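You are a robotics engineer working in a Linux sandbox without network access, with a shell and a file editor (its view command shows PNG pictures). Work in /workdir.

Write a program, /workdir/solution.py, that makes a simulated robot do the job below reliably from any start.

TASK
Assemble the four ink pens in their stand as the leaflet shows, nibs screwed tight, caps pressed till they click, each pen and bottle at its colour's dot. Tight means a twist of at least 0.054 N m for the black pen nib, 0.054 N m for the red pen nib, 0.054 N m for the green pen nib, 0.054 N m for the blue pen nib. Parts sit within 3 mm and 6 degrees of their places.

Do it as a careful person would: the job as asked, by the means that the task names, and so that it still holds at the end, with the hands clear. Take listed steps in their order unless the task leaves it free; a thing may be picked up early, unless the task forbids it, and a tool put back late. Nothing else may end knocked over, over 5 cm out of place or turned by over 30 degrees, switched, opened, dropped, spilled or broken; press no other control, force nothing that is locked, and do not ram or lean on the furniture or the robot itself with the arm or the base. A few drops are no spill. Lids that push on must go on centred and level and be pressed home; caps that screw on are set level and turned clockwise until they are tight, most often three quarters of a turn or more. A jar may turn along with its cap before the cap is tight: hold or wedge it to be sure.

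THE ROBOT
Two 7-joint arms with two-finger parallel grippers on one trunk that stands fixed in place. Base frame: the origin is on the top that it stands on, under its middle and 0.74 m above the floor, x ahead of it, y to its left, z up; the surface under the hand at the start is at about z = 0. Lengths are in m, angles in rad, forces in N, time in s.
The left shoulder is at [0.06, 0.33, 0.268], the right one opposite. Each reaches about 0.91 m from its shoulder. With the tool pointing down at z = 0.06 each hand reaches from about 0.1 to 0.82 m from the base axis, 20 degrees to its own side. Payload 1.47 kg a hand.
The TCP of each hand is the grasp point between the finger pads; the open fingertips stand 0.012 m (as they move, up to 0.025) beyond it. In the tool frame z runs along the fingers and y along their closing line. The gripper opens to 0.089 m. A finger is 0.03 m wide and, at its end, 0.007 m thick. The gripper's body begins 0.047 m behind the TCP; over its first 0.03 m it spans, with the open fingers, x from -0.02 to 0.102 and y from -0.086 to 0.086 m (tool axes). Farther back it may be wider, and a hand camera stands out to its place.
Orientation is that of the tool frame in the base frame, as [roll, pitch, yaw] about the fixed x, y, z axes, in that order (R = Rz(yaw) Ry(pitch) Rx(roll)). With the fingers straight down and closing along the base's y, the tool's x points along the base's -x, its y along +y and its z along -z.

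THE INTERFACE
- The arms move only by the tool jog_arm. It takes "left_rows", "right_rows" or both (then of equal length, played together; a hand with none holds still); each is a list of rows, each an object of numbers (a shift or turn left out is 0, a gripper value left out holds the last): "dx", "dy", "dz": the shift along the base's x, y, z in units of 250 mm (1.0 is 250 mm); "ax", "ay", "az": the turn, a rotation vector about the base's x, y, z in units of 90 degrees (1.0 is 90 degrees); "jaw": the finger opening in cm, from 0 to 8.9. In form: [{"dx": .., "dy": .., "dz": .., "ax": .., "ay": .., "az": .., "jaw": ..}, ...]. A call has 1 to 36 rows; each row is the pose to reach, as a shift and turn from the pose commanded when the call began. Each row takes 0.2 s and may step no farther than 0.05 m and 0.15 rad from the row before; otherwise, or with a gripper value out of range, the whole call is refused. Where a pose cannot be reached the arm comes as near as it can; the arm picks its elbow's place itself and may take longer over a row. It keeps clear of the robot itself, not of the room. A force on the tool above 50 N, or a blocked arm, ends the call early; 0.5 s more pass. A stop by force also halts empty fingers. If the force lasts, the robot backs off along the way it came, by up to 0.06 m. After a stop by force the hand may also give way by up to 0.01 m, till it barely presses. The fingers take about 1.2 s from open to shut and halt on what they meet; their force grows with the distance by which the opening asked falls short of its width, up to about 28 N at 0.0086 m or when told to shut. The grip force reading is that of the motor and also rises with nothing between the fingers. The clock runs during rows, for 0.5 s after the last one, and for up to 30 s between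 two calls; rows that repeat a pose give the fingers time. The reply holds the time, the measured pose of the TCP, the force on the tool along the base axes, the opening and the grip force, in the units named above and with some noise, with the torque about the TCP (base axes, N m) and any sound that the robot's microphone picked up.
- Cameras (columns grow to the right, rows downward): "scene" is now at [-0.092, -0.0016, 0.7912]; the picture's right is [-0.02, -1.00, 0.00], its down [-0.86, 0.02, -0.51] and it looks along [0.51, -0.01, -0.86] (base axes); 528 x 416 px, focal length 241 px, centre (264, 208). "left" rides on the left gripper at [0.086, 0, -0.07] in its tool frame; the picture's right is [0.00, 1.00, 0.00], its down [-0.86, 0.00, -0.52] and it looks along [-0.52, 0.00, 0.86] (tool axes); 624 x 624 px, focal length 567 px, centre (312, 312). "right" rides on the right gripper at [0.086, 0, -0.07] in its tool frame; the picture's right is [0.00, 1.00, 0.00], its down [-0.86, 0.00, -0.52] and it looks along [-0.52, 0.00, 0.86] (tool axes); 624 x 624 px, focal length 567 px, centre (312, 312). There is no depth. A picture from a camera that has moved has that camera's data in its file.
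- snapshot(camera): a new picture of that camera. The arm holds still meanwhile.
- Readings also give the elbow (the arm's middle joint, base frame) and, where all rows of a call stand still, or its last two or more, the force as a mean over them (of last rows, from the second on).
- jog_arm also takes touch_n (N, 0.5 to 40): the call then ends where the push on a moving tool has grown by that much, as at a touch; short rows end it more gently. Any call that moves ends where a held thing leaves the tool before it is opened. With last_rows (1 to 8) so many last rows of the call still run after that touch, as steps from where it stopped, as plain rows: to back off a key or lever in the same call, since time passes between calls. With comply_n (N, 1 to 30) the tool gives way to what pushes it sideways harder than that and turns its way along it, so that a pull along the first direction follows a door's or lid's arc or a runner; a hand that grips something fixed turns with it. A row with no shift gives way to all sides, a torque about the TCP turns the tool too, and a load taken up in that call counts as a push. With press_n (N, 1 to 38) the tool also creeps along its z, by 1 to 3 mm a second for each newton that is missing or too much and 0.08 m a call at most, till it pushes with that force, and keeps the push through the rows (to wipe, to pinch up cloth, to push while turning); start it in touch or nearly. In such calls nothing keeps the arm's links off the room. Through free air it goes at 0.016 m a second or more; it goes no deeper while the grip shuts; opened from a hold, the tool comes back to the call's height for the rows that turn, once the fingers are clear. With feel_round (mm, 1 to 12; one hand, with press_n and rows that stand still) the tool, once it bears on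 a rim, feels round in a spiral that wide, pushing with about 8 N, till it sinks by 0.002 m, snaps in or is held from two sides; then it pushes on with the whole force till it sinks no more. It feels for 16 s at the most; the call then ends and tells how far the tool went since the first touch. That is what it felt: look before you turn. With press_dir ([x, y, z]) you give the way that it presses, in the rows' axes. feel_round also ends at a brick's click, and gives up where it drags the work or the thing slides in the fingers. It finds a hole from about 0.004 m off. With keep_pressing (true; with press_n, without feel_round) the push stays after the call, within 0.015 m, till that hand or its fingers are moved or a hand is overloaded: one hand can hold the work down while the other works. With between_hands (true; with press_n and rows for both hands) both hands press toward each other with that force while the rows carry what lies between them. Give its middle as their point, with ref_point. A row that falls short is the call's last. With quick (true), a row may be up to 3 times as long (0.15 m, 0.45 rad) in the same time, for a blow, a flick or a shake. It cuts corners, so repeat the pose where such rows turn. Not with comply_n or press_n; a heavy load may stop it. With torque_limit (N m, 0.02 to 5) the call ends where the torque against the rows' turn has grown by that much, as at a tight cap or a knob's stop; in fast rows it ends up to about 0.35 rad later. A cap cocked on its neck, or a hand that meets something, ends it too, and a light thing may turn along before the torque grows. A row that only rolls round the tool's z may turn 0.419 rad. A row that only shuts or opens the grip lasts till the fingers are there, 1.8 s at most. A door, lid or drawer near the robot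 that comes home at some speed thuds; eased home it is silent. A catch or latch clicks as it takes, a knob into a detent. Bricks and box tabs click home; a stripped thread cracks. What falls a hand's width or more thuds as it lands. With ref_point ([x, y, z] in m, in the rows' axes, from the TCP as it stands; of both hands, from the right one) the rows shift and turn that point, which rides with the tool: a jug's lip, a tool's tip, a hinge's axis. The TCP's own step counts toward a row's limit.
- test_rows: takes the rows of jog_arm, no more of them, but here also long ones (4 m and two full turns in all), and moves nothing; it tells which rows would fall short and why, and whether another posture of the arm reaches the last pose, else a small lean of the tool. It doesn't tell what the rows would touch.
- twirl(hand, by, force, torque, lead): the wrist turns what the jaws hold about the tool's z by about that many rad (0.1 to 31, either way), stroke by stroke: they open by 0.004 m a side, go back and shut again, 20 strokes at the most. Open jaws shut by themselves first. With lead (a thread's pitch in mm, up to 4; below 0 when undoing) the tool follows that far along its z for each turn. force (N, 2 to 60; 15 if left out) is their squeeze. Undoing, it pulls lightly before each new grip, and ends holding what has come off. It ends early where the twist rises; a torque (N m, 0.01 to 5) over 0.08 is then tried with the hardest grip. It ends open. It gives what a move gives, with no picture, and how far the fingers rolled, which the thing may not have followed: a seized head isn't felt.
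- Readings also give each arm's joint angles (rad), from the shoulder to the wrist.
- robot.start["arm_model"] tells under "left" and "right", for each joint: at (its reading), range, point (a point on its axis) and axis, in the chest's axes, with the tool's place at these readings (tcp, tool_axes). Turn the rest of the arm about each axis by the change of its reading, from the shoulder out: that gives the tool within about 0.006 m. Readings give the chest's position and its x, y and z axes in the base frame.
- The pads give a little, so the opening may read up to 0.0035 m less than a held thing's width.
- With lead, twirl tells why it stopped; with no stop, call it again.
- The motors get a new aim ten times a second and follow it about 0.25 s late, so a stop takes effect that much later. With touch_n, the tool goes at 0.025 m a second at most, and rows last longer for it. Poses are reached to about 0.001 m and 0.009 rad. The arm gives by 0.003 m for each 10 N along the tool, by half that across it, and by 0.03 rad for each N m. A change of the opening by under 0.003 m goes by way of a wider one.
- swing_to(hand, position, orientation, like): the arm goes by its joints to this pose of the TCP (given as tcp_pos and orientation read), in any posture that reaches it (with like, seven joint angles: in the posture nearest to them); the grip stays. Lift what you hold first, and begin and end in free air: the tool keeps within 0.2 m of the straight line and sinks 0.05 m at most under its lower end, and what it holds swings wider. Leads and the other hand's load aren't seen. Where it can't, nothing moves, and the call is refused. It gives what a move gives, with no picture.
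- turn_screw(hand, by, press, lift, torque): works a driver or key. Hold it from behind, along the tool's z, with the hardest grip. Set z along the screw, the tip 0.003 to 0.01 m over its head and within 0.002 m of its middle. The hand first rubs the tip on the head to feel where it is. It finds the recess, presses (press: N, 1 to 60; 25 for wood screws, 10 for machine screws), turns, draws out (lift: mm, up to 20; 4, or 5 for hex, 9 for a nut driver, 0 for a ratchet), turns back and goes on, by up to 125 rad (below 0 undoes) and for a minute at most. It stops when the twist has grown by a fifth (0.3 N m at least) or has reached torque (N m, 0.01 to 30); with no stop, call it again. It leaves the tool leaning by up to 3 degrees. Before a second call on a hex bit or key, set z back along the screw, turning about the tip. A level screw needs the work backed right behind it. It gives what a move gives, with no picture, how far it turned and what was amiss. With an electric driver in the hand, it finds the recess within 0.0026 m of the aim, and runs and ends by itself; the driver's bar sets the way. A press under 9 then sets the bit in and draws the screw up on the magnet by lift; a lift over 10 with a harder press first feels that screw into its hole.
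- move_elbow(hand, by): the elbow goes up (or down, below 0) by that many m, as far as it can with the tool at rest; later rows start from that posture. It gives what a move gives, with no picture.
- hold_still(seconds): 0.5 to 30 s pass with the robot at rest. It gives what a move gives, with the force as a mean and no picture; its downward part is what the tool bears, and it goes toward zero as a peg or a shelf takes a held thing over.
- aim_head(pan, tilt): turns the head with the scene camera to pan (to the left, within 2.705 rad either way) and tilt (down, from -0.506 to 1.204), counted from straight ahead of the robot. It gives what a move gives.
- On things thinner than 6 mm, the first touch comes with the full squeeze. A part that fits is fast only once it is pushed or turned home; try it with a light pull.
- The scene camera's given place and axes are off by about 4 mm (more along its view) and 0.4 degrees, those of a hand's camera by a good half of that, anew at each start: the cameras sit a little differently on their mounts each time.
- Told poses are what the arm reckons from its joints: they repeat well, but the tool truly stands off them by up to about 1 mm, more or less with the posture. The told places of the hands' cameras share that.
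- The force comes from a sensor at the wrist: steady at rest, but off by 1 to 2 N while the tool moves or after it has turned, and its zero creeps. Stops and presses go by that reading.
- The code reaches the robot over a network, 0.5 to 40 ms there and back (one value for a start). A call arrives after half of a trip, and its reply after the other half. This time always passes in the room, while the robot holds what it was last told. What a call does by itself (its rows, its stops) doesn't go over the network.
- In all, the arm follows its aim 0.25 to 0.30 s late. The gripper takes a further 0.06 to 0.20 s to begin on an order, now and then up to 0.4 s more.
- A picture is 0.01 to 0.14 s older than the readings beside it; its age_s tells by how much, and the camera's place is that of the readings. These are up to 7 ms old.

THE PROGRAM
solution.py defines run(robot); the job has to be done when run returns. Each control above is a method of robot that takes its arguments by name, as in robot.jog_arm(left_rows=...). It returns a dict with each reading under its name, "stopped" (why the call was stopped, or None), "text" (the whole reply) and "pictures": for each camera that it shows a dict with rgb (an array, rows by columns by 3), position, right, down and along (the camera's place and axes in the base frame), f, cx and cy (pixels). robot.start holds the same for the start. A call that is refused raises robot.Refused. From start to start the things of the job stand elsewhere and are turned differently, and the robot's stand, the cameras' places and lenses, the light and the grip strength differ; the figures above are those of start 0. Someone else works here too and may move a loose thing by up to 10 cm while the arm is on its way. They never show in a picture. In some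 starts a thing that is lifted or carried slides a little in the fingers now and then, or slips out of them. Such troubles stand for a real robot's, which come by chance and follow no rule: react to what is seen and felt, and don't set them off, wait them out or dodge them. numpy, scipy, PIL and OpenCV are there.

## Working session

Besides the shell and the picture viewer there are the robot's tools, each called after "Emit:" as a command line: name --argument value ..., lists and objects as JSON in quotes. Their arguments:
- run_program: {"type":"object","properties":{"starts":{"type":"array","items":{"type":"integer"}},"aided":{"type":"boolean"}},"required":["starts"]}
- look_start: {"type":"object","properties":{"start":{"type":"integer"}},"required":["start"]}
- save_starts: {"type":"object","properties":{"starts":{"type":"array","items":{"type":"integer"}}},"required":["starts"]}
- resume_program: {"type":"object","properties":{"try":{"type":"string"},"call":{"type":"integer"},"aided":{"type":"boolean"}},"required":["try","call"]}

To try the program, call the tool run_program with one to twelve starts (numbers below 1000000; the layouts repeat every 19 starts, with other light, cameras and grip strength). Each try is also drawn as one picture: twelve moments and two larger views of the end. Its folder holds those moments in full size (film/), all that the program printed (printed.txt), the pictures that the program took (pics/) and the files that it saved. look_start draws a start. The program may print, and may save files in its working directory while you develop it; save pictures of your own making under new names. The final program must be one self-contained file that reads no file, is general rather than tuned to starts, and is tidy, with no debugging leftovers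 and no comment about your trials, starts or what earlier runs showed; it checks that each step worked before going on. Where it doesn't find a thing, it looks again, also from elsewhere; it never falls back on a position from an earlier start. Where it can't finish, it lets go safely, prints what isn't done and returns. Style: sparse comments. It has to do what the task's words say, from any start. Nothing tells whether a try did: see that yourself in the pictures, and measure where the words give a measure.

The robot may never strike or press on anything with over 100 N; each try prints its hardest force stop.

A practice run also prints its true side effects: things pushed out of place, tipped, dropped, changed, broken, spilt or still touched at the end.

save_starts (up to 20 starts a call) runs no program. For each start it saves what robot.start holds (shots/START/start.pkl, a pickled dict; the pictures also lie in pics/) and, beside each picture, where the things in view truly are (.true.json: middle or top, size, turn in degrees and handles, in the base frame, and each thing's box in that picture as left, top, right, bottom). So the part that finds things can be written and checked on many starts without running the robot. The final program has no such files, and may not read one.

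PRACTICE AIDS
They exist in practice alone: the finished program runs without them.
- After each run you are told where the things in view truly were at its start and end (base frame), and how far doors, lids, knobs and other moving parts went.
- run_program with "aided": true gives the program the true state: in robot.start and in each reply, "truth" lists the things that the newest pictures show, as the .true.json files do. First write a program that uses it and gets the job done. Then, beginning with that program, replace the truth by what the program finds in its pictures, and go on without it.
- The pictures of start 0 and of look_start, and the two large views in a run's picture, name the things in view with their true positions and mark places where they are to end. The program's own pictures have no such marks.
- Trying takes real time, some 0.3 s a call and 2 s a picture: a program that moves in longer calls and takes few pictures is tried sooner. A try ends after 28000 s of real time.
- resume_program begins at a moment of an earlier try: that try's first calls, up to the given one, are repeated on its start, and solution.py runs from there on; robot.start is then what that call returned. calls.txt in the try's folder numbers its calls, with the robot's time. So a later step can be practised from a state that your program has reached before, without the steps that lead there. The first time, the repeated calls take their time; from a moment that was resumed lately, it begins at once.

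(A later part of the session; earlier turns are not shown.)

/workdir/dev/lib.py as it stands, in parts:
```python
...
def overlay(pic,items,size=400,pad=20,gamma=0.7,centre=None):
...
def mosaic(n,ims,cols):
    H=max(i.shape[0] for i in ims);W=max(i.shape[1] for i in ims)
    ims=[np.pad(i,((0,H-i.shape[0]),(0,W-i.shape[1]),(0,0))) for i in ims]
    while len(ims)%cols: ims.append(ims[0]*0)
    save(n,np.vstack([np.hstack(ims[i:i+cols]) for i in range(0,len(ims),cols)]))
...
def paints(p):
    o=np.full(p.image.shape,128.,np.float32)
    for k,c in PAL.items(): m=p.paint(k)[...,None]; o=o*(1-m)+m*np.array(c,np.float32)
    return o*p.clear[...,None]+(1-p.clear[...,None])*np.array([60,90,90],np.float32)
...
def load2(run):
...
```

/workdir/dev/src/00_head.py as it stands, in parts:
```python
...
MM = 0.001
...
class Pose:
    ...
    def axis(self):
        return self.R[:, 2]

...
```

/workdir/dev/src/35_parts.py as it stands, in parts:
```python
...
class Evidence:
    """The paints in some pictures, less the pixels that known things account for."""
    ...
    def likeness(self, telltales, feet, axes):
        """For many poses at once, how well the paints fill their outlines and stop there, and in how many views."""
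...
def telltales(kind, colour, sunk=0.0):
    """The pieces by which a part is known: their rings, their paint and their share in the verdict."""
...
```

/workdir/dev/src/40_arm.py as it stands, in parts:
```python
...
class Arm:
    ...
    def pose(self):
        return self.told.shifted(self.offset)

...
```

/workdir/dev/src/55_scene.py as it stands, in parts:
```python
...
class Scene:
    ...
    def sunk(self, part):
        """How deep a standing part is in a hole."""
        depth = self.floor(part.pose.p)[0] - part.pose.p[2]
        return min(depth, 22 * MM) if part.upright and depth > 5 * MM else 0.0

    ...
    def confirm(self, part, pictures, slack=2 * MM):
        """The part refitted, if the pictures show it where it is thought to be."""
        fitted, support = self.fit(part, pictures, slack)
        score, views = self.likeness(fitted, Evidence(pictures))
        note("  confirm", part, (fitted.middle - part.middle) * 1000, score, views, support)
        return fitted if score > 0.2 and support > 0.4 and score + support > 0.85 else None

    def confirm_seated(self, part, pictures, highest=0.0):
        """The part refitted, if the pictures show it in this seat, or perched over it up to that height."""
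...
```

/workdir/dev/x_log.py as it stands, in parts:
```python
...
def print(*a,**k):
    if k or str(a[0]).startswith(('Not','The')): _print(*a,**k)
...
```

```bash
cd /workdir && cat dev/src/10_shapes.py dev/src/35_parts.py; cat dev/x_log.py dev/x_force.py dev/ed.py dev/tr.py dev/lg.sh
```

```text
# ---------------------------------------------------------------- shapes

class Shape:
    """A part as a stack of convex pieces: (paint, [(height, radius), ...], corners), in mm."""

    def __init__(self, width, *pieces):
        self.width = width * MM
        self.paints = [paint for paint, _, _ in pieces]
        self.corners = [np.vstack([circle(r * MM, z * MM, n) for z, r in rings]) for _, rings, n in pieces]
        self.spans = [(rings[0][0] * MM, rings[-1][0] * MM) for _, rings, _ in pieces]
        self.profile = np.array([ring for _, rings, _ in pieces if len(rings) > 1 for ring in rings]) * MM
        self.length, self.radius = self.profile.max(0)
        self.patches = {paint: np.array(rings) * MM for paint, rings, _ in pieces if rings[-1][0] - rings[0][0] > 4}

    def hulls(self, picture, pose):
        """Each piece's paint and outline (on the part and in the picture), the nearest first."""
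        eye = pose.inverse()(picture.pose.p)[2]
        order = np.argsort([max(low - eye, eye - high) for low, high in self.spans])
        found = []
        for i in order:
            pixels = picture.project(pose(self.corners[i]))
            ring = cv2.convexHull(pixels.astype(np.float32), returnPoints=False)[:, 0]
            found.append((self.paints[i], self.corners[i][ring], pixels[ring]))
        return found

    def edges(self, picture, pose):
        """Points of the part on its visible edges, with their outward normals in the picture."""
        points, normals, nearer = [], [], []
        for _, corners, pixels in self.hulls(picture, pose):
            sides = np.roll(pixels, -1, 0) - pixels
            lengths = np.linalg.norm(sides, axis=1)
            outward = unit(sides)[:, ::-1] * [1, -1]
            ends = np.cumsum(lengths)
            count = int(np.clip(ends[-1] / 4, 6, 90))
            along = (np.arange(count) + 0.5) * ends[-1] / count
            side = np.searchsorted(ends, along)
            share = (1 - (ends[side] - along) / np.maximum(lengths[side], 1e-9))[:, None]
            spots = corners[side] * (1 - share) + np.roll(corners, -1, 0)[side] * share
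            at = picture.project(pose(spots))
            shown = np.ones(count, bool)
            for other, out in nearer:
                shown &= ((at[:, None] - other) * out).sum(-1).max(1) > 0.4
            nearer.append((pixels, outward))
            points.append(spots[shown])
            normals.append(outward[side][shown])
        return np.vstack(points), np.vstack(normals)


class FlatShape:
    """Edges drawn on a plane, given as closed polygons."""

    def __init__(self, polygons, spacing):
        points, tangents = [], []
        for polygon in polygons:
            for a, b in zip(polygon, np.roll(polygon, -1, 0)):
                count = int(np.clip(round(norm(b - a) / spacing), 1, 24))
                for share in np.arange(1, count + 1) / (count + 1):
                    points.append(a + share * (b - a))
                    tangents.append(unit(b - a))
        self.points, self.tangents = np.array(points), np.array(tangents)

    def edges(self, picture, pose):
        step = picture.project(pose(self.points + 1e-4 * self.tangents)) - picture.project(pose(self.points))
        return self.points, unit(step)[:, ::-1] * [1, -1]


def rectangle(x0, x1, y0, y1):
    return np.array([[x0, y0, 0], [x1, y0, 0], [x1, y1, 0], [x0, y1, 0]], float)


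SHAPES = {
    "barrel": Shape(17, ("ink", [(0, 8.1), (2, 9.81), (80, 9.81)], 6), ("ink", [(80.01, 9.81)], 6),
                    ("metal", [(80.02, 5.4), (84, 5.4)], 32), ("bore", [(84.01, 4.65)], 32)),
    "cartridge": Shape(8.5, ("ink", [(0, 2.7), (3.7, 4.35), (64, 4.35)], 24),
                       ("white", [(64, 4.35), (74.2, 4.35), (76, 3.3)], 24), ("white", [(76.01, 3.3)], 24)),
    "nib": Shape(15, ("ink", [(0, 7.45), (21.8, 7.45), (32, 3.5)], 32), ("metal", [(32, 3.5), (37, 1.6)], 16),
                 ("metal", [(37.01, 1.6)], 16), ("tip", [(37.02, 0.5), (41.7, 0.5)], 8)),
    "cap": Shape(19.6, ("ink", [(0, 9.8), (1.5, 9.8)], 32), ("metal", [(1.5, 9.9), (6.5, 9.9)], 32),
                 ("ink", [(6.5, 9.8), (47, 9.8), (48, 9.2)], 32)),
    "bottle": Shape(34, ("ink", [(0, 15), (2, 17), (42, 17), (50, 10)], 40),
                    ("black", [(50, 11.5), (63, 11.5), (64, 10.9)], 32)),
}

STAND_OUTLINE = rectangle(-42, 30, -168, 168) * MM
STAND_HOLES = ([circle(10.39 * MM, 0, 6) + [0, y, 0] for y in PEN_HOLES]
               + [circle(17.85 * MM, 0, 32) + [0, y, 0] for y in WELLS])
STAND_DOTS = [circle(8.0 * MM, 0.45 * MM, 20) + [DOT_ROW, y, 0] for y in PEN_HOLES]
STAND_MARKS = [circle(11 * MM, 0, 12), circle(9 * MM, 0, 12) + [DOT_ROW, 0, 0],
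               circle(9 * MM, -42 * MM, 12)[:, ::-1] - UP * STAND_TOP / 2]
STAND = FlatShape([STAND_OUTLINE] + STAND_HOLES + STAND_DOTS, 3.4 * MM)
HOLDER_OUTLINE = rectangle(-HOLDER_HALF[0], HOLDER_HALF[0], -HOLDER_HALF[1], HOLDER_HALF[1])
HOLDER = FlatShape([HOLDER_OUTLINE], 5 * MM)
LEAFLET_PRINT = np.array([(139 * s, y, 265 * s) for s in np.linspace(0.07, 1, 8) for y in range(-210, 211, 30)]) * MM
OUTLINES = {"stand": STAND_OUTLINE, "rack": HOLDER_OUTLINE, "board": HOLDER_OUTLINE}


@dataclass(frozen=True, eq=False)
class Part:
    """A part whose pose has its origin at the foot and its z along the part."""
    kind: str
    colour: str
    pose: Pose

    @property
    def shape(self):
        return SHAPES[self.kind]

    @property
    def key(self):
        return self.kind, self.colour

    @property
    def upright(self):
        return self.pose.axis[2] > 0.95

    @property
    def middle(self):
        return self.at(self.shape.length / 2)

    @property
    def top(self):
        return max(float(self.pose(corners)[:, 2].max()) for corners in self.shape.corners)

    def at(self, height):
        return self.pose.p + self.pose.axis * height

    def placed(self, pose):
        return replace(self, pose=pose)


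def fingertip(opening):
    """How far the fingertips stand beyond the TCP."""
    return float(np.interp(opening / MM, [0, 12, 25, 40, 60, 75, 89], [23.7, 24.5, 24.5, 23.5, 20.5, 17, 12])) * MM


def finger_boxes(opening):
    """Boxes round both fingers and their links, as (low, high) corners in the tool's frame."""
    half, tip = opening / 2 / MM, fingertip(opening) / MM
    one = [((-15.7, half, tip - 41), (15.7, half + 7, tip)),
           ((-9, half + 7, tip - 41), (9, half + 14, tip - 5)),
           ((-15, half + 2, -48), (15, half + 19, tip - 39)),
           ((-8, half + 19, -48), (8, half + 34, tip - 47)),
           ((-8, half + 34, -80), (8, min(half + 50, 86), tip - 57))]
    other = [((a[0], -b[1], a[2]), (b[0], -a[1], b[2])) for a, b in one]
    return np.array(one + other) * MM


BODY_BOXES = np.array([((-27, -51, -85), (27, 51, -46)), ((-38, -51, -170), (38, 51, -85)),
                       ((68, -16, -99), (104, 16, -63)), ((30, -8, -126), (80, 8, -84)),
                       ((-57, -19, -120), (-28, 19, -77))]) * MM


def box_corners(box):
    return np.array(list(itertools.product(*np.transpose(box))))


def find_holders(pictures):
    """The wooden rack and peg board, as far as the pictures show them; their heights tell them apart."""
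    found = {}
    woods = [picture.paint("wood") for picture in pictures]
    layers = [(rectangle(-62, 62, -112, 112) * MM, -1.5), (HOLDER_OUTLINE, 1)]
    view, shown = top_view(pictures, woods, BOARD_TOP)
    while len(found) < 2 and (view > 0.5).sum() * CELL ** 2 > 0.006:
        near = cv2.dilate(cv2.erode((view > 0.5).astype(np.uint8), np.ones((9, 9))), np.ones((41, 41))) > 0
        score, guess = best_match(view, shown & near, layers, np.radians(np.arange(0, 180, 3)), BOARD_TOP)
        if score < 0.35:
            break
        fits = []
        for name, top in HOLDER_TOPS.items():
            start = level(*guess.p[:2], top, guess.yaw)
            x, support = fit_edges(HOLDER, pictures, lambda x, _: nudged(start, x), [0.008, 0.008, 0.0005, 0.04],
                                   (24, 10, 4, 3))
            fits.append((support, name, nudged(start, x)))
        support, name, pose = max(fits, key=lambda fit: fit[0])
        corners = np.any([picture.shows(pose(HOLDER_OUTLINE)) for picture in pictures], 0)
        if support > 0.45 and corners.sum() >= 2:
            found.setdefault(name, pose)
        fill(view, (guess(1.2 * HOLDER_OUTLINE) - TABLE_CELLS[0, 0])[:, 1::-1] / CELL, 0)
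    return found


def climb(merit, starts, spread, rounds=5, count=60):
    """A random search round the best of the starts, narrowing by rounds. Returns the best row and its merit."""
    random = np.random.default_rng(0)
    rows = np.atleast_2d(starts)
    for round_ in range(rounds + 1):
        merits = merit(rows)
        rows = rows[np.argsort(-merits)[:5]]
        if round_ < rounds:
            tries = rows[random.integers(len(rows), size=count)]
            rows = np.vstack([rows, tries + random.normal(size=tries.shape) * spread * 0.65 ** round_])
    return rows[0], float(merits.max())


def find_leaflet(pictures):
    shares, ys = np.array([0.04, 0.2, 0.45, 0.7, 0.95]), np.linspace(-0.2, 0.2, 9)
    inside = np.array([(0.139 * s, y, 0.265 * s) for s in shares for y in ys])
    outside = np.array([(-0.012, y, 0) for y in ys] + [(0.139 * s, y, 0.265 * s) for s in shares for y in (-0.222, 0.222)])

    def merit(rows):
        frames = Rotation.from_rotvec(rows[:, 2:] * UP).as_matrix()
        total = 0
        for points, sign in ((inside, 1), (outside, -1)):
            spots = points @ frames.transpose(0, 2, 1) + (rows * [1, 1, 0])[:, None]
            for picture, white in zip(pictures, whites):
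                total = total + sign * sample(white, picture.project(spots)).sum(1)
        return total

    whites = [(cv2.morphologyEx(p.paint("white"), cv2.MORPH_CLOSE, np.ones((15, 15))) - 0.6) * p.clear for p in pictures]
    grid = itertools.product(np.arange(0.3, 0.7, 0.02), np.arange(-0.4, 0.4, 0.04), np.arange(-0.8, 0.81, 0.1))
    (x, y, yaw), score = climb(merit, list(grid), [0.012, 0.03, 0.06], 7, 100)
    return level(x, y, 0, yaw) if score > 12 else None


def probes(rings, feet, axes, eye):
    """For many poses of a round piece: points inside and just outside its outline, and how fully it faces the eye."""
    sight = unit(feet + axes * rings[:, 0].mean() - eye)
    side = unit(np.cross(axes, sight))
    along = np.cross(sight, side)
    sin, cos = (axes * along).sum(1)[:, None], np.abs((axes * sight).sum(1))[:, None]

    def points(heights, aside, ahead):
        return (feet[:, None] + heights[..., None] * axes[:, None]
                + aside[..., None] * side[:, None] + ahead[..., None] * along[:, None])

    heights = np.linspace(rings[0, 0] + 1.5 * MM, rings[-1, 0] - 1.5 * MM, 6)
    radii = np.interp(heights, *rings.T)
    ends = np.repeat([-0.6, 0, 0, 0, 0, 0.6] * radii, 3)
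    inside = points(np.repeat(heights, 3), np.outer(radii, [-0.6, 0, 0.6]).ravel(), ends * cos)
    angles = np.radians([-60, -25, 25, 60, 120, 155, 205, 240])
    reach = np.hypot(np.sin(angles), cos * np.cos(angles))
    height, radius = np.moveaxis(rings[(np.stack([sin * np.cos(angles), reach], -1) @ rings.T).argmax(-1)], -1, 0)
    margin = 2.5 * MM
    beyond = points(height, (radius / reach + margin) * np.sin(angles), (radius * cos ** 2 / reach + margin) * np.cos(angles))
    beside = points(np.repeat(heights[1:-1], 2), np.tile([-1, 1], 4) * (rings[:, 1].max() + margin), 0 * cos)
    return inside, np.concatenate([beyond, beside], 1), ramp(sin[:, 0], 0.05, 0.55)


class Evidence:
    """The paints in some pictures, less the pixels that known things account for."""

    def __init__(self, pictures):
        self.pictures = pictures
        self.free = [picture.clear.copy() for picture in pictures]

    def cover(self, points):
        for picture, free in zip(self.pictures, self.free):
            ahead = points[(points - picture.pose.p) @ picture.pose.axis > 0.03]
            if len(ahead) > 2:
                fill(free, cv2.convexHull(picture.project(ahead).astype(np.float32))[:, 0], 0)

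    def cover_shade(self, footprint):
        """Covers the dark seam under those sides of a block that face the camera."""
        for picture, free in zip(self.pictures, self.free):
            for a, b in zip(footprint, np.roll(footprint, -1, 0)):
                outward = np.cross(unit(b - a), UP)
                seam = np.array([end + by for end in (a, b) for by in (4 * MM * outward, 7 * MM * UP)])
                if (picture.pose.p - a) @ outward > -0.02 and ((seam - picture.pose.p) @ picture.pose.axis).min() > 0.03:
                    fill(free, cv2.convexHull(picture.project(seam).astype(np.float32))[:, 0], 0)

    def account_for(self, part):
        for corners in part.shape.corners:
            self.cover(part.pose(corners + MM * unit(corners - corners.mean(0))))

    def likeness(self, telltales, feet, axes):
        """For many poses at once, how well the paints fill their outlines and stop there, and in how many views."""
        score, views = 0, 0
        for rings, paint, share in telltales:
            total, weight = np.zeros((2, len(feet)))
            for picture, free in zip(self.pictures, self.free):
                if not (np.abs(picture.project(feet) - picture.centre) < 1.5 * picture.centre).all(1).any():
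                    continue
                inside, outside, trust = probes(rings, feet, axes, picture.pose.p)
                values = []
                for pixels in (picture.project(inside), picture.project(outside)):
                    seen = sample(free, pixels)
                    values.append((sample(picture.paint(paint), pixels) * seen).sum(1) / (seen.sum(1) + 1e-6))
                    trust = trust * ramp(seen.mean(1), 0.15, 0.9)
                total, weight = total + (values[0] - values[1]) * trust, weight + trust
            score, views = score + share * total / (weight + 0.15), views + share * weight
        return score, views

    def blobs(self, paint):
        for picture, free in zip(self.pictures, self.free):
            mask = (cv2.blur(picture.paint(paint) * free, (5, 5)) > 0.55).astype(np.uint8)
            _, _, stats, centres = cv2.connectedComponentsWithStats(cv2.morphologyEx(mask, cv2.MORPH_OPEN, np.ones((5, 5))))
            for area, centre in zip(stats[1:, cv2.CC_STAT_AREA], centres[1:]):
                spot = picture.on_plane(centre, 0.02)
                around = picture.project(spot + np.vstack([circle(0.04, 0, 24), circle(0.06, 0, 24)]))
                off_table = sample(picture.paint("dark") * free, around).sum() > 0.4 * sample(free, around).sum()
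                if 5 * MM < np.sqrt(area) / picture.scale(spot) < 60 * MM and not off_table:
                    yield picture, centre


def telltales(kind, colour, sunk=0.0):
    """The pieces by which a part is known: their rings, their paint and their share in the verdict."""
    patches = SHAPES[kind].patches
    if kind == "bottle":
        return [(patches["black"], "black", 0.7), (patches["ink"], "glass", 0.3)]
    rings = patches["ink"]
    if sunk:
        rings = np.vstack([[sunk, np.interp(sunk, *rings.T)], rings[rings[:, 0] > sunk]])
    if kind == "cartridge":
        return [(rings, "dark" if colour == "black" else colour, 0.65), (patches["white"], "white", 0.35)]
    return [(rings, colour, 1.0)]


def directions(bearings, tilts):
    return np.stack([np.cos(bearings) * np.sin(tilts), np.sin(bearings) * np.sin(tilts), np.cos(tilts)], -1)


def resting_pose(middle, height, bearing_, tilt):
    """The pose whose point at this height is at the middle; a lying barrel has a flat side down."""
    R = yawed(bearing_) @ turn([0, tilt, 0]) @ yawed(PI / 2)
    return Pose(middle - height * R[:, 2], R)


def lookalikes(part, pictures):
    """What else the part's telltale paint leaves open: a bottle's filling, or which way round a part lies."""
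    if part.kind == "bottle":
        return [replace(part, colour=filling_of(part, pictures))]
    middle = part.at(part.shape.patches["ink"][[0, -1], 0].mean())
    pivots = [part.pose.R[:, 0]] + [UP] * bool(0.1 < abs(part.pose.axis[2]) < 0.4)
    return [part] + [part.placed(part.pose.turned(PI * pivot, middle)) for pivot in pivots]


def filling_of(bottle, pictures):
    body = bottle.pose(np.vstack([circle(r * MM, z * MM, 12) for r, z in ((15, 44), (15, 38), (15, 5))]))
    brown = np.concatenate([sample(p.paint("sepia"), p.project(body))[p.shows(body)] for p in pictures])
    return "sepia" if brown.sum() > 0.12 * len(brown) else "white"




import pickle, time, traceback
np.set_printoptions(precision=2,suppress=True,linewidth=250)
_LOG=open('log.txt','w'); _S=dict(n=0,t=0,truth={},pics=[],job=None,hist=[])
def _fmt(a):
    if isinstance(a,Part): return f"{a.colour}-{a.kind}@{np.round(a.middle*1000,1)} t{np.degrees(np.arccos(np.clip(a.pose.axis[2],-1,1))):.0f}"
    if isinstance(a,(float,np.floating)): return f"{a:.3f}"
    if isinstance(a,tuple): return '('+' '.join(map(_fmt,a))+')'
    return str(a).replace('\n',' | ')
def note(*a): print(f"{_S['n']:4d} {_S['t']:6.1f}",*map(_fmt,a),file=_LOG,flush=True)
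_call=Link.call
def _logged(self,control,**k):
    r=_call(self,control,**k); _S['n']+=1; _S['t']=self.readings.get('t',0); job=_S['job']
    if _S['t']>_S.get('limit',2200): raise SystemExit('dev time limit')
    extra=[l for l in r.get('text','').split('\n') if l.startswith('heard')]
    if extra or (r.get('stopped') and 'as much as was asked' not in r['stopped']): note('  !',control,extra,r.get('stopped'))
    if control=='move_elbow': note('  elbow',k,self.readings[k['hand']+'_joint angles'])
    for t in r.get('truth',[]) if control=='snapshot' else []:
        o=_S['truth'].get(t['name'])
        if o and ('holder' in t['name'] or 'leaflet' in t['name']) and norm(np.subtract(o['centre'],t['centre']))>0.002: note('  MOVED',t['name'],o['centre'],t['centre'],o['yaw'],t['yaw'])
        _S['truth'][t['name']]=t
    _S['hist'].append((_S['n'],control,{a:b for a,b in k.items() if 'rows' not in a},{a:b for a,b in r.items() if a not in('pictures','truth')}))
    if control=='snapshot' and k['camera']!='scene':
        arm=job.arms[k['camera']=='right']; d=dict(r['pictures'][arm.side]); d['rgb']=cv2.imencode('.png',np.asarray(d['rgb'],np.uint8))[1]
        sc=job.scene; P=lambda q:(q.p,q.R)
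        _S['pics'].append(dict(n=_S['n'],side=arm.side,data=d,p=arm.told.p,R=arm.told.R,opening=arm.opening,truth=r.get('truth'),held=arm.held and (arm.held.key,P(arm.held.pose)),
            scene=sc and dict(fix={n:P(q) for n,q in sc.fixtures.items()},parts={n:P(q.pose) for n,q in sc.parts.items()},seated=set(sc.seated),places=sc.places)))
        if arm.held and r.get('truth'):
            for t in r['truth']:
                w=t['name'].split()
                if w[-1]==arm.held.kind and w[0]==arm.held.colour.replace('white','pen'):
                    note('  true in hand',(arm.pose.inverse()(t['centre'])-arm.held.middle)*1000,'tilt',t['tilt'])
    return r
Link.call=_logged
def _name(key): return {'sepia':'sepia ink bottle','white':'pen cleaner bottle'}.get(key[1]) or f"{key[1]} {'ink' if key[0]=='cartridge' else 'pen'} {key[0]}"
_fetch=Job.fetch
def _fetch2(self,part):
    t=_S['truth'].get(_name(part.key))
    if t and (not part.upright or t['tilt']>5 or norm(part.middle-t['centre'])>0.004): note(' FETCH',part,'true',(t['centre']-part.middle)*1000,t['tilt'],t['yaw'],np.degrees(bearing(part.pose.axis)))
    return _fetch(self,part)
Job.fetch=_fetch2
_print=print
def print(*a,**k):
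    if k or str(a[0]).startswith(('Not','The')): _print(*a,**k)
def run(robot):
    job=_S['job']=Job(robot); t0=time.time()
    try: job.work()
    except Exception: note(traceback.format_exc()); raise
    finally:
        note('END done',job.scene and len(job.scene.seated),'real',time.time()-t0,'cpu',time.process_time())
        pickle.dump(dict(pics=_S['pics'],truth=_S['truth'],hist=_S['hist'],start={k:v for k,v in robot.start.items() if k!='pictures'},**{a.side:dict(mp=a.mount.p,mR=a.mount.R,offset=a.offset,white=a.white) for a in job.arms}),open('data.pkl','wb'))

# forced drops, no screwing or pressing
_F=dict(rng=None,done=set(),P=0.55,left=None)
_follow=Arm.follow
def _dropping(self,poses,jaw=None,**o):
    if self.held and not o and jaw is None:
        if _F['rng'] is None: _F['rng']=np.random.default_rng(int(abs(self.mount.p[0])*1e9))
        if self.held.key not in _F['done']:
            _F['done'].add(self.held.key); _F['left']=int(_F['rng'].integers(4,36)) if _F['rng'].random()<_F['P'] else None
        k=_F['left']
        if k is not None and k<min(len(poses),33):
            _F['left']=None; rows=self.rows((poses+[poses[-1]]*2)[:k+3])
            for j,r in enumerate(rows[self.side+'_rows']): r['jaw']=0 if j<k else self.held.shape.width*100+0.8
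            self.link.call('jog_arm',**rows); self.forget_aim(); note('FORCED',self.held.key,poses[k](self.held.middle)*1000)
            return dict(stopped='forced')
        if k is not None: _F['left']-=len(poses)
    elif o: _F['left']=None
    return _follow(self,poses,jaw,**o)
Arm.follow=_dropping
Arm.holds=property(lambda self: 0.5*self.held.shape.width<self.opening<self.held.shape.width+0.005)
SEATS['nib']=Seat(104,97,89.4,89.4,86); SEATS['cap']=Seat(131,117,88,88,86)
Job.fasten=lambda self,key: self.fastened.add(key)
ROUNDS=1; ATTEMPTS=6
def _step2(self,kind):
    order=list(SEATS); i=order.index(kind)
    for key in sorted((k for k in ALL_PARTS if k[0]==kind),key=lambda k:-self.scene.places[k[1]]):
        if i in (0,4) or (order[i-1],key[1]) in self.scene.seated:
            self.install(key,0)
            if key not in self.scene.seated: note('FAILED',key)
    return True
Job.step=_step2
def sub(f,a,b):
    f='/workdir/dev/src/'+[n for n in __import__('os').listdir('/workdir/dev/src') if n.startswith(f)][0] if len(f)==2 else f
    s=open(f).read(); assert s.count(a)==1,(f,a,s.count(a)); open(f,'w').write(s.replace(a,b))

def between(f,a,b,new):
    import os
    f='/workdir/dev/src/'+[n for n in os.listdir('/workdir/dev/src') if n.startswith(f)][0]
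    s=open(f).read(); assert s.count(a)==1,(a,s.count(a)); i=s.index(a); j=s.index(b,i) if b else len(s)
    open(f,'w').write(s[:i]+new+s[j:])
import sys,re,glob
for f in sorted(glob.glob(f'/workdir/runs/{sys.argv[1]}*/log.txt')):
    print('==',f.split('/')[-2]); cur=None; out=[]
    for l in open(f):
        m=re.match(r' *(\d+) +[\d.]+ +(FORCED|TROUBLE|FAILED) \((\w+ \w+)\) ?(.*)',l)
        if 'Traceback' in l or 'POSTURE' in l or 'MOVED' in l: out.append('\n'+l.strip()[-200:]); cur=None
        if 'BARRED' in l: out.append(' B')
        if not m or 'stopped: forced' in l: continue
        if m[3]!=cur: out.append(f'\n{m[3]}:'); cur=m[3]
        w=m[4].replace('it ','').replace('the ','').replace('there is ','')[:22] if m[2]=='TROUBLE' else m[2][:4]
        out.append(f' {m[1]} {w};')
    print(''.join(out).strip())
#!/bin/bash
# lg.sh run from to [pattern-to-drop]
awk -v a=$2 -v b=$3 '$1>=a && $1<=b' /workdir/runs/$1/log.txt | grep -Ev "${4:-elbow|ADVANCE|drift}" | sed -E 's/; the commanded pose is now the measured one//; s/the twist at the wrist rose to the torque asked for/TWIST/; s/ +/ /g; s/([0-9]\.[0-9][0-9])[0-9]+/\1/g' | cut -c1-${W:-140}
```

```bash
cd /workdir/dev && cp -r src src_ctx5 && cat lib.py t24.py t25.py && ls ../runs
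```

```text
import glob,pickle,json,types,sys,time
def note(*a): pass
for _f in sorted(glob.glob('/workdir/dev/src/[0-9]*.py')): exec(compile(open(_f).read(),_f,'exec'))
np.set_printoptions(precision=2,suppress=True,linewidth=200)
def save(n,im): cv2.imwrite(f'/workdir/pics/{n}.png',np.ascontiguousarray(np.clip(im,0,255).astype(np.uint8)[:,:,::-1]))
def overlay(pic,items,size=400,pad=20,gamma=0.7,centre=None):
    px=[pic.project(p(s.edges(pic,p)[0])) for s,p in items]
    a=np.vstack(px if centre is None else px[:centre]);c=(a.min(0)+a.max(0))/2;h=min(np.ptp(a,axis=0).max()/2+pad,330);k=size/2/h
    M=np.array([[-k,0,size/2+k*c[0]],[0,-k,size/2+k*c[1]]])
    im=cv2.warpAffine((255*(pic.image/255)**gamma*(0.75+0.25*pic.clear[...,None])).astype(np.uint8),M,(size,size),flags=cv2.INTER_CUBIC)
    for q in np.vstack(px):
        u=M@[*q,1]
        if abs(u).max()<5000: cv2.circle(im,tuple(np.round(u*16).astype(int)),10,(255,255,0),-1,cv2.LINE_AA,4)
    return im
def label(im,t):
    im=np.ascontiguousarray(np.clip(im,0,255).astype(np.uint8))
    for i,l in enumerate(t.split('\n')): cv2.putText(im,l,(2,12+13*i),0,0.42,(0,255,255),1)
    return im
def mosaic(n,ims,cols):
    H=max(i.shape[0] for i in ims);W=max(i.shape[1] for i in ims)
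    ims=[np.pad(i,((0,H-i.shape[0]),(0,W-i.shape[1]),(0,0))) for i in ims]
    while len(ims)%cols: ims.append(ims[0]*0)
    save(n,np.vstack([np.hstack(ims[i:i+cols]) for i in range(0,len(ims),cols)]))
def load(run):
    D=pickle.load(open(run+'/data.pkl','rb'));P=[]
    for e in D['pics']:
        if e['side']=='scene': p=Picture(e['data'])
        else:
            c=D[e['side']]
            p=Picture(e['data'],types.SimpleNamespace(side=e['side'],mount=Pose(c['mp'],c['mR']),offset=c['offset'],white=c['white'],calibrated=True,opening=e['opening'],told=Pose(e['p'],e['R']),held=None))
        p.tag,p.side,p.truth=e['tag'],e['side'],e.get('truth');P.append(p)
    return P,D['truth'],Pose(*D['stand'])
RUNS=sorted(glob.glob('/workdir/runs/00[78]_*'),key=lambda r:int(r.split('start')[1]))
def keyof(name):
    w=name.split()
    if w[-1]=='bottle': return ('bottle','sepia' if w[0]=='sepia' else 'white')
    return (w[-1],w[0]) if w[-1] in SHAPES else None
def true_parts(T):
    out={}
    for n,t in (T.items() if isinstance(T,dict) else [(t['name'],t) for t in T]):
        k=keyof(n)
        if k and t['tilt']<5: out[k]=Part(*k,level(*t['centre'][:2],t['foot_top_z'][0],np.radians(t['yaw']+90)))
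    return out
PAL={'red':(255,0,0),'green':(0,220,0),'blue':(0,0,255),'black':(0,0,0),'wood':(230,190,60),'sepia':(200,0,200),'white':(255,255,255)}
def paints(p):
    o=np.full(p.image.shape,128.,np.float32)
    for k,c in PAL.items(): m=p.paint(k)[...,None]; o=o*(1-m)+m*np.array(c,np.float32)
    return o*p.clear[...,None]+(1-p.clear[...,None])*np.array([60,90,90],np.float32)
def small(im,n=330): return cv2.resize(np.ascontiguousarray(im[::-1,::-1]),(n,n),interpolation=cv2.INTER_AREA)
def full_truth(r,T):
    for f in glob.glob('/workdir/shots/%d/pics/*.true.json'%(int(r.split('start')[1])%19)):
        j=json.load(open(f))
        for t in (j if isinstance(j,list) else j['things']): T.setdefault(t['name'],t)
    return T
def compare(found,T,quiet=False):
    TK={keyof(n):t for n,t in T.items() if keyof(n)};o=[]
    for k,(sc,su,p) in found.items():
        t=TK.get(k);e=norm(p.middle-t['centre'])*1000 if t else -1
        tl=np.degrees(np.arccos(np.clip(p.pose.axis[2],-1,1)))
        bad=t is None or e>4 or abs(tl-t['tilt'])>8
        if bad or not quiet: o.append(f"{'**' if bad else ''}{k[1][:3]}-{k[0][:3]} {sc:.2f}/{su:.2f} e{e:.0f}"+(f" t{tl:.0f}/{t and t['tilt']}" if tl>5 or (t and t['tilt']>5) else ''))
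    return '; '.join(o)
def load2(run):
    run=glob.glob(f'/workdir/runs/{run}')[0] if not run.startswith('/') else run
    D=pickle.load(open(run+'/data.pkl','rb'));E={e['n']:e for e in D['pics']}
    D['b']={}
    for side in ('left','right'):
        es=[e for e in E.values() if e['side']==side]
        b=D['b'][side]=np.mean([e['data']['position']-e['p']-e['R']@CAMERA_AT for e in es],0)*(int(run.split('/')[-1][:3])<=16) if es else 0
        for e in es: e['p']=e['p']+b
    def get(n):
        e=E[n];c=D[e['side']];d=dict(e['data']);d['rgb']=cv2.imdecode(d['rgb'],1)
        p=Picture(d,types.SimpleNamespace(side=e['side'],mount=Pose(c['mp'],c['mR']),offset=c['offset'],white=c['white'],calibrated=True,opening=e['opening'],told=Pose(e['p'],e['R']),held=None))
        p.n=n;p.truth=e['truth'];p.T=p.tool.shifted(c['offset']);p.held=e['held'] and Part(*e['held'][0],Pose(*e['held'][1]))
        if e['scene']:
            s=e['scene'];S=p.scene=Scene(None);S.fixtures={k:Pose(*v) for k,v in s['fix'].items()};S.parts={k:Part(*k,Pose(*v)) for k,v in s['parts'].items()};S.seated=s['seated'];S.places=s['places']
        return p
    return D,E,get
# planning mock: no pictures
from lib import *
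def setj(arm,pose,j):
    r=arm.link.readings; s=arm.side; r[s+'_tcp_pos']=pose.p; r[s+'_orientation']=Rotation.from_matrix(pose.R).as_euler('xyz'); r[s+'_joint angles']=j; arm.commanded=pose
log=[]
def travel(self,arm,goal,jaw=None):
    t=time.time(); obstacles=np.vstack([self.obstacles(),arm_skin(self.other(arm))])
    way=route(arm,goal,obstacles,jaw or arm.opening); b=hand_boxes(jaw or arm.opening,arm.held)
    lows=[lowest(p,b) for p,_ in way]; log.append((lows[0],min(lows),max(lows),lows[-1],len(way),time.time()-t))
    if jaw: arm.link.readings[arm.side+'_opening']=jaw
    setj(arm,goal,arm.chain.solve(goal,way[-1][1]))
Worker.travel=travel
def mock(job,p):
    plan=job.plan_pick(p,True)
    if not plan: return 'NOPLAN' if job.plan_pick(p,False) else 'NOGRASP'
    arm,tool,jaw=plan
    job.go(arm,tool.shifted(UP*(max(SAFE_HEIGHT,p.top+.015)-lowest(tool,hand_boxes(jaw)))),jaw)
    setj(arm,tool,arm.chain.solve(tool,arm.joints)); arm.held=gripped(p,tool); job.scene.parts.pop(p.key,None); arm.link.readings[arm.side+'_opening']=p.shape.width
    def seat():
        w=job.seatings(arm,arm.held)
        if not w: return None
        t=w[0][1]; job.go(arm,t.shifted(UP*((SEATS[p.kind].mouth+16)*MM-(t@arm.held.pose).p[2]))); return t
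    t=job.within_reach(seat); arm.held=None
    if t is None: return 'NOSEAT'
    return '%s%.1f %.0f-%.0f n%d'%(arm.side[0],norm(yaw_and_lean(t)[1]),log[-1][1]*1000,log[-1][2]*1000,log[-1][4])
def setup(run):
    D,E,get=load2(run)
    class R: start=D['start']
    job=Job(R); n=[n for n in E if E[n]['scene'] and len(E[n]['scene']['parts'])>10][0]; job.scene=get(n).scene; return job
if __name__=='__main__':
  for run in sys.argv[1:]:
    job=setup(run); S=job.scene; o=[]
    for k in ALL_PARTS:
        job.barred=[]
        if k in S.parts: o.append(k[0][:3]+' '+job.within_reach(mock,job,S.parts[k])+' B'*len(job.barred))
        S.put(job.as_seated(k))
    print(run,'; '.join(o),'maxT %.1f'%max(l[5] for l in log))
from t24 import *
def why(job,p):
    print(p.key,p.middle*1000,p.pose.axis); arm=job.nearest_arms(p.middle)[0]; ob=job.obstacles(p.key); b=hand_boxes(p.shape.width+.005)
    for c,t in list(lying_grasps(p,job.scene.floor))[-12:]:
        print('  %.2f lean %.2f cam%d low %.0f body %.0f gap %.1f eff %.2f seat'%(c,norm(yaw_and_lean(t)[1]),t.R[2,0]>0,lowest(t,BODY_BOXES)*1000,clearance(t,b,job.body)*1000,clearance(t,b,ob)*1000,job.effort(arm,t,ob)),[round(w[0],2) for w in job.seatings(arm,gripped(p,t))])
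for run in sys.argv[1:]:
    job=setup(run); S=job.scene
    for k in ALL_PARTS:
        if k in S.parts and not S.parts[k].upright and k!=('cap','black'): why(job,S.parts[k])
        S.put(job.as_seated(k))
002_start1
003_start0
004_start0
005_start0
006_start0
007_start0
007_start17
007_start9
008_start1
008_start10
008_start11
008_start13
008_start14
008_start15
008_start5
008_start6
008_start7
008_start8
009_start0
010_start0
011_start1
012_start0
012_start1
012_start10
012_start14
013_start2
013_start3
013_start4
014_start16
015_start0
015_start10
015_start14
015_start16
015_start4
015_start8
016_start10
016_start14
017_start0
018_start0
019_start10
019_start13
019_start14
019_start16
019_start4
019_start5
020_start0
```

```bash
cd /workdir/dev && cat src/20_picture.py
```

```text
# ---------------------------------------------------------------- pictures

def ramp(value, zero, one):
    return np.clip((value - zero) / (one - zero), 0, 1)


def fill(canvas, pixels, value):
    cv2.fillConvexPoly(canvas, np.round(np.clip(pixels, -9000, 9000) * 16).astype(np.int32), value, shift=4)


def sample(image, pixels, outside=0.0):
    pixels = np.asarray(pixels, np.float32)
    flat = pixels.reshape(-1, pixels.shape[-2], 2)
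    values = cv2.remap(image, flat, None, cv2.INTER_LINEAR, borderMode=cv2.BORDER_CONSTANT,
                       borderValue=(outside,) * 3)
    return values.reshape(pixels.shape[:-1] + image.shape[2:])


def paint_maps(image, clear):
    """How much each pixel of a white-balanced image looks like each paint, from 0 to 1."""
    warm = clear & (image[..., 0] > 1.1 * image[..., 2])
    r, g, b = np.moveaxis(np.log(image / np.median(np.append(image[warm, 0], 120)) + 0.05), -1, 0)
    light = np.maximum(np.maximum(r, g), b)
    # Shade is reddish here, so warmth is taken net of brightness.
    magenta, warmth = r + b - 2 * g, r - b + 0.5 * light
    maps = {"red": ramp(magenta, 0.25, 0.45) * ramp(warmth, 0.55, 0.85),
            "green": ramp(magenta + 0.12 * warmth, -0.12, -0.3),
            "blue": ramp(b - r + 0.4 * magenta, 0.15, 0.35) * ramp(b - g, 0.12, 0.25)}
    plain = 1 - np.maximum.reduce(list(maps.values()))
    maps["black"] = plain * ramp(light + 1.3 * (r - b), -0.12, -0.36)
    maps["sepia"] = plain * ramp(warmth, 0.4, 0.6) * ramp(magenta, 0.0, 0.08) * ramp(light, -0.15, -0.35)
    maps["wood"] = plain * ramp(warmth, 0.38, 0.5) * ramp(magenta, 0.16, 0.08) * ramp(r - b, 0.35, 0.5)
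    maps["white"] = plain * ramp(r - b + 0.3 * np.minimum(light, 0), 0.15, 0.08) * ramp(light, -0.45, -0.2)
    maps["dark"] = np.minimum(plain * ramp(light + 0.7 * warmth, -0.25, -0.55) + maps["sepia"], 1)
    maps["glass"] = np.minimum(maps["white"] + maps["sepia"], 1)
    return {name: value.astype(np.float32) for name, value in maps.items()}


class Picture:
    """A hand camera's picture with its pose (x right, y down, z along the view)."""

    def __init__(self, data, arm):
        self.side, self.tool, self.opening = arm.side, arm.told, arm.opening
        axes = np.array([data["right"], data["down"], data["along"]], float).T
        # The camera's place is taken from the tool's reading, so that both share one bias.
        self.told = Pose(self.tool(CAMERA_AT), Rotation.from_matrix(axes).as_matrix())
        self.focal = data["f"]
        self.centre = np.array([data["cx"], data["cy"]]) - 0.5
        self.image = cv2.GaussianBlur(np.asarray(data["rgb"], np.float32), (0, 0), 0.8)
        self.correct(arm)

    def correct(self, arm):
        """Applies the arm's calibration and masks its fingers."""
        self.pose = (self.told @ arm.mount).shifted(arm.offset)
        self.white, self.paints = arm.white, None
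        self.clear = np.ones(self.image.shape[:2], np.float32)
        tool = self.tool.shifted(arm.offset)
        for box in finger_boxes(self.opening):
            pixels = self.project(tool(box_corners(box))).astype(np.float32)
            fill(self.clear, cv2.convexHull(pixels)[:, 0], 0)
        margin = 9 if arm.calibrated else 41
        self.clear = cv2.erode(self.clear, np.ones((margin, margin), np.uint8))

    def project(self, points):
        seen = (np.asarray(points) - self.pose.p) @ self.pose.R
        return self.centre + self.focal * seen[..., :2] / np.maximum(seen[..., 2:], 0.01)

    def on_plane(self, pixels, z):
        flat = (np.asarray(pixels, float) - self.centre) / self.focal
        rays = np.concatenate([flat, np.ones(flat.shape[:-1] + (1,))], -1) @ self.pose.R.T
        return self.pose.p + rays * (z - self.pose.p[2]) / np.minimum(rays[..., 2:], -0.02)

    def shows(self, points):
        return sample(self.clear, self.project(np.atleast_2d(points))) > 0.99

    def scale(self, point):
        """Pixels to the metre at this point."""
        return self.focal / max((point - self.pose.p) @ self.pose.axis, 0.01)

    def paint(self, name):
        if self.paints is None:
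            self.paints = paint_maps(self.image / self.white.astype(np.float32), self.clear > 0)
        return self.paints[name]


def edge_profiles(picture, pixels, normals, reach):
    """The edge strength along each normal, in half pixels from -reach to reach."""
    steps = np.arange(-reach - 1, reach + 1.01, 0.5)
    across = pixels[:, None] + steps[:, None] * normals[:, None]
    sideways = normals[:, None, ::-1] * [1, -1]
    colours = sum(sample(picture.image, across + k * sideways) for k in (-1.2, 0, 1.2)) / 3
    slope = np.linalg.norm(colours[:, 4:] - colours[:, :-4], axis=-1)
    brightness = gaussian_filter1d(colours.mean(-1), 24, axis=1)[:, 2:-2]
    clear = sample(picture.clear, across) > 0.99
    return slope / (brightness + 30) * (clear[:, 4:] & clear[:, :-4])


def nearest_peaks(profiles, reach, expected, spread):
    """For each profile the place (pixels) and the weight of the likeliest edge near the expected one."""
    a, b, c = profiles[:, :-2], profiles[:, 1:-1], profiles[:, 2:]
    places = np.arange(1, profiles.shape[1] - 1) / 2 - reach + 0.25 * (a - c) / np.minimum(a - 2 * b + c, -1e-6)
    weights = ramp(b, 0.03, 0.16) * ((b >= a) & (b > c) & (a > 0) & (c > 0))
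    weights *= b / np.maximum(maximum_filter1d(b, 13, axis=1), 1e-6)
    best = (weights * np.exp(-0.5 * np.minimum(((places - expected[:, None]) / spread) ** 2, 50))).argmax(1)
    rows = np.arange(len(best))
    return np.where(weights[rows, best] > 0, places[rows, best], expected), weights[rows, best]


def fit_edges(shape, pictures, place, spread, reaches=(14, 5, 3), hide=(), above=-1.0, noise=1.5):
    """Fits place(x, picture), a pose of the shape, to the pictures' edges.

    x starts at zero and is expected within `spread`. Returns x and the share of the edges that was found.
    """
    spread = np.asarray(spread, float)
    x = np.zeros(len(spread))
    random = np.random.default_rng(0)
    support = 0.0
    for reach in reaches:
        slopes, profiles = [], []
        for picture in pictures:
            pose = place(x * spread, picture)
            points, normals = shape.edges(picture, pose)
            spots = pose(points)
            shown = picture.shows(spots) & ~hidden(picture, spots, hide) & (spots[:, 2] > above)
            if shown.sum() < 6:
                continue
            points, normals = points[shown], normals[shown]
            pixels = picture.project(pose(points))
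            moved = [picture.project(place((x + step) * spread, picture)(points)) for step in 1e-3 * np.eye(len(x))]
            slopes.append(((np.array(moved) - pixels) * normals).sum(-1).T / 1e-3)
            profiles.append(edge_profiles(picture, pixels, normals, reach))
        if not slopes:
            return x * spread, 0.0
        slopes, profiles = np.vstack(slopes), np.vstack(profiles)
        step = coarse_step(slopes, profiles, reach, x, random) if reach > 6 else np.zeros(len(x))
        for width in (2.0, 1.5, 1.0, 0.7, 0.7):
            found, weights = nearest_peaks(profiles, reach, slopes @ step, 1.5 * width)
            trust = weights / (1 + ((found - slopes @ step) / width) ** 2) ** 2 / noise ** 2
            weighted = slopes.T * trust
            step = np.linalg.solve(weighted @ slopes + np.eye(len(x)), weighted @ found - x)
        x = x + step
        support = float(np.mean(ramp(weights, 0, 0.4) * (np.abs(found - slopes @ step) < 1.5)))
    return x * spread, support


def coarse_step(slopes, profiles, reach, x, random):
    """A random search, narrowing by rounds, for the step that puts most edge points on edges."""
    strength = ramp(profiles, 0.03, 0.25) * profiles / np.maximum(maximum_filter1d(profiles, 13, axis=1), 1e-6)
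    rows = np.arange(len(slopes))
    sizes, ways = np.linalg.eigh(slopes.T @ slopes / len(slopes))
    steps = np.zeros((1, len(x)))
    for scatter, blur in ((reach / 2, reach / 3), (reach / 4, reach / 5), (reach / 8, 2.0), (0.7, 1.2)):
        smooth = np.pad(gaussian_filter1d(strength, blur, axis=1), ((0, 0), (1, 1)))
        widths = np.minimum(scatter / np.sqrt(len(x) * np.maximum(sizes, 1e-9)), 2.4 * scatter / reach)
        tries = steps[random.integers(len(steps), size=150 * len(x))]
        steps = np.vstack([steps, tries + random.normal(size=tries.shape) * widths @ ways.T])
        columns = np.clip(np.round(2 * (steps @ slopes.T + reach)) + 1, 0, smooth.shape[1] - 1).astype(int)
        merit = smooth[rows, columns].mean(1) - 0.003 * ((steps + x) ** 2).sum(1)
        steps = steps[np.argsort(-merit)[:12]]
    return steps[0]


def hidden(picture, points, parts):
    """Which points lie behind one of these parts."""
    behind = np.zeros(len(points), bool)
    rays = points - picture.pose.p
    ranges = np.linalg.norm(rays, axis=1)
    for part in parts:
        heights = np.linspace(0.08, 0.92, 9) * part.shape.length
        radii = np.interp(heights, *part.shape.profile.T) + 1.5 * MM
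        centres = part.pose.p + np.outer(heights, part.pose.axis) - picture.pose.p
        along = unit(rays) @ centres.T
        aside = (centres ** 2).sum(1) - along ** 2
        behind |= ((aside < radii ** 2) & (along < ranges[:, None])).any(1)
    return behind
```

```bash
cd /workdir/dev && cat > t31.py <<'E'
# replay hover confirms and seated checks
from lib import *
import lib,re,collections
res=collections.defaultdict(list)
def note(*a):
    if 'confirm' in a[0]: res[('c',)+a[1].key].append((a[3],a[5],cur))
    if 'seated?' in a[0]: res[('s',)+a[1].key].append((a[4],a[5],cur))
lib.note=note
for run in sorted(sum([glob.glob(f'/workdir/runs/{g}') for g in sys.argv[1:]],[])):
    D,E,get=load2(run)
    for l in open(run+'/log.txt'):
        m=re.match(r' *(\d+) +[\d.]+ +(confirm|seated\?) (\w+)-(\w+)@',l)
        if not m or int(m[1]) not in E or (m[2]!='confirm' and not l.strip().endswith(' 1')): continue
        p=get(int(m[1])); k=(m[4],m[3]); S=p.scene; cur=run.split('/')[-1].replace('start','')+':'+m[1]
        if k not in S.parts: continue
        (S.confirm(S.parts[k],[p],3*MM) if m[2]=='confirm' else S.confirm_seated(S.parts[k],[p]))
for k in sorted(res):
    v=res[k]; a=np.array([x[:2] for x in v])
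    print(*k,len(v),'score',np.percentile(a[:,0],[0,20,50]),'sup',np.percentile(a[:,1],[0,20,50]),[x[2] for x in v if x[0]<.3 or x[1]<(.5 if k[0]=='c' else .65)])
E
python3 t31.py '015*' '016*' '019*'
```

```text
c barrel black 14 score [0.12 0.29 0.53] sup [0.89 0.9  0.92] ['015_0:52', '015_10:50', '019_10:53']
c barrel blue 16 score [0.7  0.85 0.87] sup [0.85 0.89 0.92] []
c barrel green 14 score [0.56 0.58 0.82] sup [0.82 0.87 0.89] []
c barrel red 16 score [0.83 0.85 0.86] sup [0.88 0.9  0.92] []
c bottle sepia 7 score [0.42 0.6  0.65] sup [0.88 0.9  0.91] []
c bottle white 13 score [-0.23 -0.02  0.61] sup [0.   0.97 0.99] ['015_0:422', '019_16:825', '019_16:844', '019_16:863', '019_16:882', '019_16:901']
c cap black 37 score [-0.16  0.67  0.76] sup [0.18 0.76 0.84] ['019_13:639']
c cap blue 9 score [0.84 0.84 0.84] sup [0.92 0.94 0.95] []
c cap green 11 score [0.78 0.84 0.85] sup [0.9  0.91 0.94] []
c cap red 14 score [0.33 0.78 0.84] sup [0.36 0.93 0.95] ['015_10:324']
c cartridge black 16 score [0.15 0.51 0.56] sup [0.45 0.78 0.83] ['019_14:209']
c cartridge blue 13 score [0.4  0.48 0.55] sup [0.74 0.77 0.84] []
c cartridge green 20 score [-0.1   0.21  0.71] sup [0.   0.68 0.78] ['015_8:195', '015_8:260', '015_8:287', '015_8:312', '019_13:355']
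c cartridge red 18 score [0.23 0.41 0.48] sup [0.4  0.64 0.79] ['019_13:292', '019_13:310', '019_13:351']
c nib black 15 score [0.44 0.48 0.52] sup [0.46 0.82 0.93] ['019_16:333']
c nib blue 22 score [0.65 0.72 0.72] sup [0.8  0.88 0.93] []
c nib green 21 score [0.22 0.72 0.72] sup [0.69 0.9  0.93] ['019_14:408']
c nib red 14 score [0.7 0.7 0.7] sup [0.9  0.94 0.96] []
s barrel black 12 score [0.31 0.76 0.8 ] sup [0.91 0.93 0.95] []
s barrel blue 12 score [0.22 0.86 0.87] sup [0.89 0.92 0.95] ['019_5:189']
s barrel green 12 score [0.3  0.8  0.85] sup [0.87 0.89 0.96] []
s barrel red 11 score [0.   0.72 0.82] sup [0.9  0.94 0.94] ['019_14:112']
s bottle sepia 4 score [0.52 0.52 0.53] sup [0.94 0.94 0.94] []
s bottle white 4 score [0.52 0.52 0.56] sup [0.97 0.97 0.99] []
s cap black 19 score [-0.03  0.31  0.86] sup [0.01 0.57 0.89] ['015_10:284', '015_10:473', '015_10:522', '015_10:554']
s cap blue 43 score [0.76 0.78 0.79] sup [0.84 0.88 0.9 ] []
s cap green 45 score [0.63 0.76 0.78] sup [0.79 0.86 0.89] []
s cap red 32 score [0.2  0.83 0.85] sup [0.83 0.89 0.9 ] ['019_10:581']
s cartridge black 12 score [-0.11 -0.07  0.07] sup [0.74 0.84 0.9 ] ['015_0:115', '015_10:113', '015_14:112', '015_16:121', '015_4:120', '015_8:117', '019_10:175', '019_13:241', '019_14:240', '019_16:230', '019_4:242', '019_5:208']
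s cartridge blue 12 score [-0.07 -0.    0.04] sup [0.88 0.88 0.9 ] ['015_0:154', '015_10:152', '015_14:151', '015_16:160', '015_4:159', '015_8:328', '019_10:252', '019_13:484', '019_14:329', '019_16:301', '019_4:319', '019_5:261']
s cartridge green 12 score [0.   0.05 0.09] sup [0.   0.87 0.93] ['015_0:141', '015_10:139', '015_14:138', '015_16:147', '015_4:146', '015_8:143', '019_10:234', '019_13:415', '019_14:273', '019_16:282', '019_4:277', '019_5:243']
s cartridge red 11 score [0.12 0.15 0.21] sup [0.85 0.88 0.9 ] ['015_0:128', '015_10:126', '015_14:125', '015_16:134', '015_4:133', '015_8:130', '019_10:217', '019_14:256', '019_16:264', '019_4:261', '019_5:225']
s nib black 16 score [0.26 0.58 0.6 ] sup [0.85 0.89 0.92] ['015_10:183']
s nib blue 19 score [0.29 0.5  0.51] sup [0.83 0.9  0.93] ['019_13:635']
s nib green 18 score [0.44 0.5  0.51] sup [0.84 0.9  0.93] []
s nib red 16 score [0.5  0.54 0.56] sup [0.91 0.92 0.95] []
```

```bash
cd /workdir/dev && grep -n 'maps\["black"\]' src_ctx4/20_picture.py; cat > t32.py <<'E'
from lib import *
ims=[]
for a in ['015_start0:52','015_start10:50','019_start10:53','015_start10:183']:
    r,n=a.split(':'); D,E,get=load2(r); p=get(int(n)); k=('barrel','black') if int(n)<100 else ('nib','black'); q=p.scene.parts[k]
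    ims.append(overlay(p,[(q.shape,q.pose)],300,40))
    for paint in ('black','dark'):
        t=[(r_,paint,s) for r_,_,s in telltales(*k,p.scene.sunk(q))]
        print(a,paint,Evidence([p]).likeness(t,q.pose.p[None],q.pose.axis[None]))
    p.image=paints(p); ims.append(overlay(p,[(q.shape,q.pose)],300,40,1))
mosaic('a',ims,4)
E
python3 t32.py
```

```text
30:    maps["black"] = plain * ramp(light + 0.7 * warmth, -0.25, -0.55)
34:    maps["dark"] = np.minimum(maps["black"] + maps["sepia"], 1)
015_start0:52 black (array([0.14]), array([0.94]))
015_start0:52 dark (array([0.73]), array([0.94]))
015_start10:50 black (array([0.21]), array([0.89]))
015_start10:50 dark (array([0.74]), array([0.89]))
019_start10:53 black (array([0.17]), array([0.91]))
019_start10:53 dark (array([0.71]), array([0.91]))
015_start10:183 black (array([0.26]), array([0.38]))
015_start10:183 dark (array([0.29]), array([0.38]))
```

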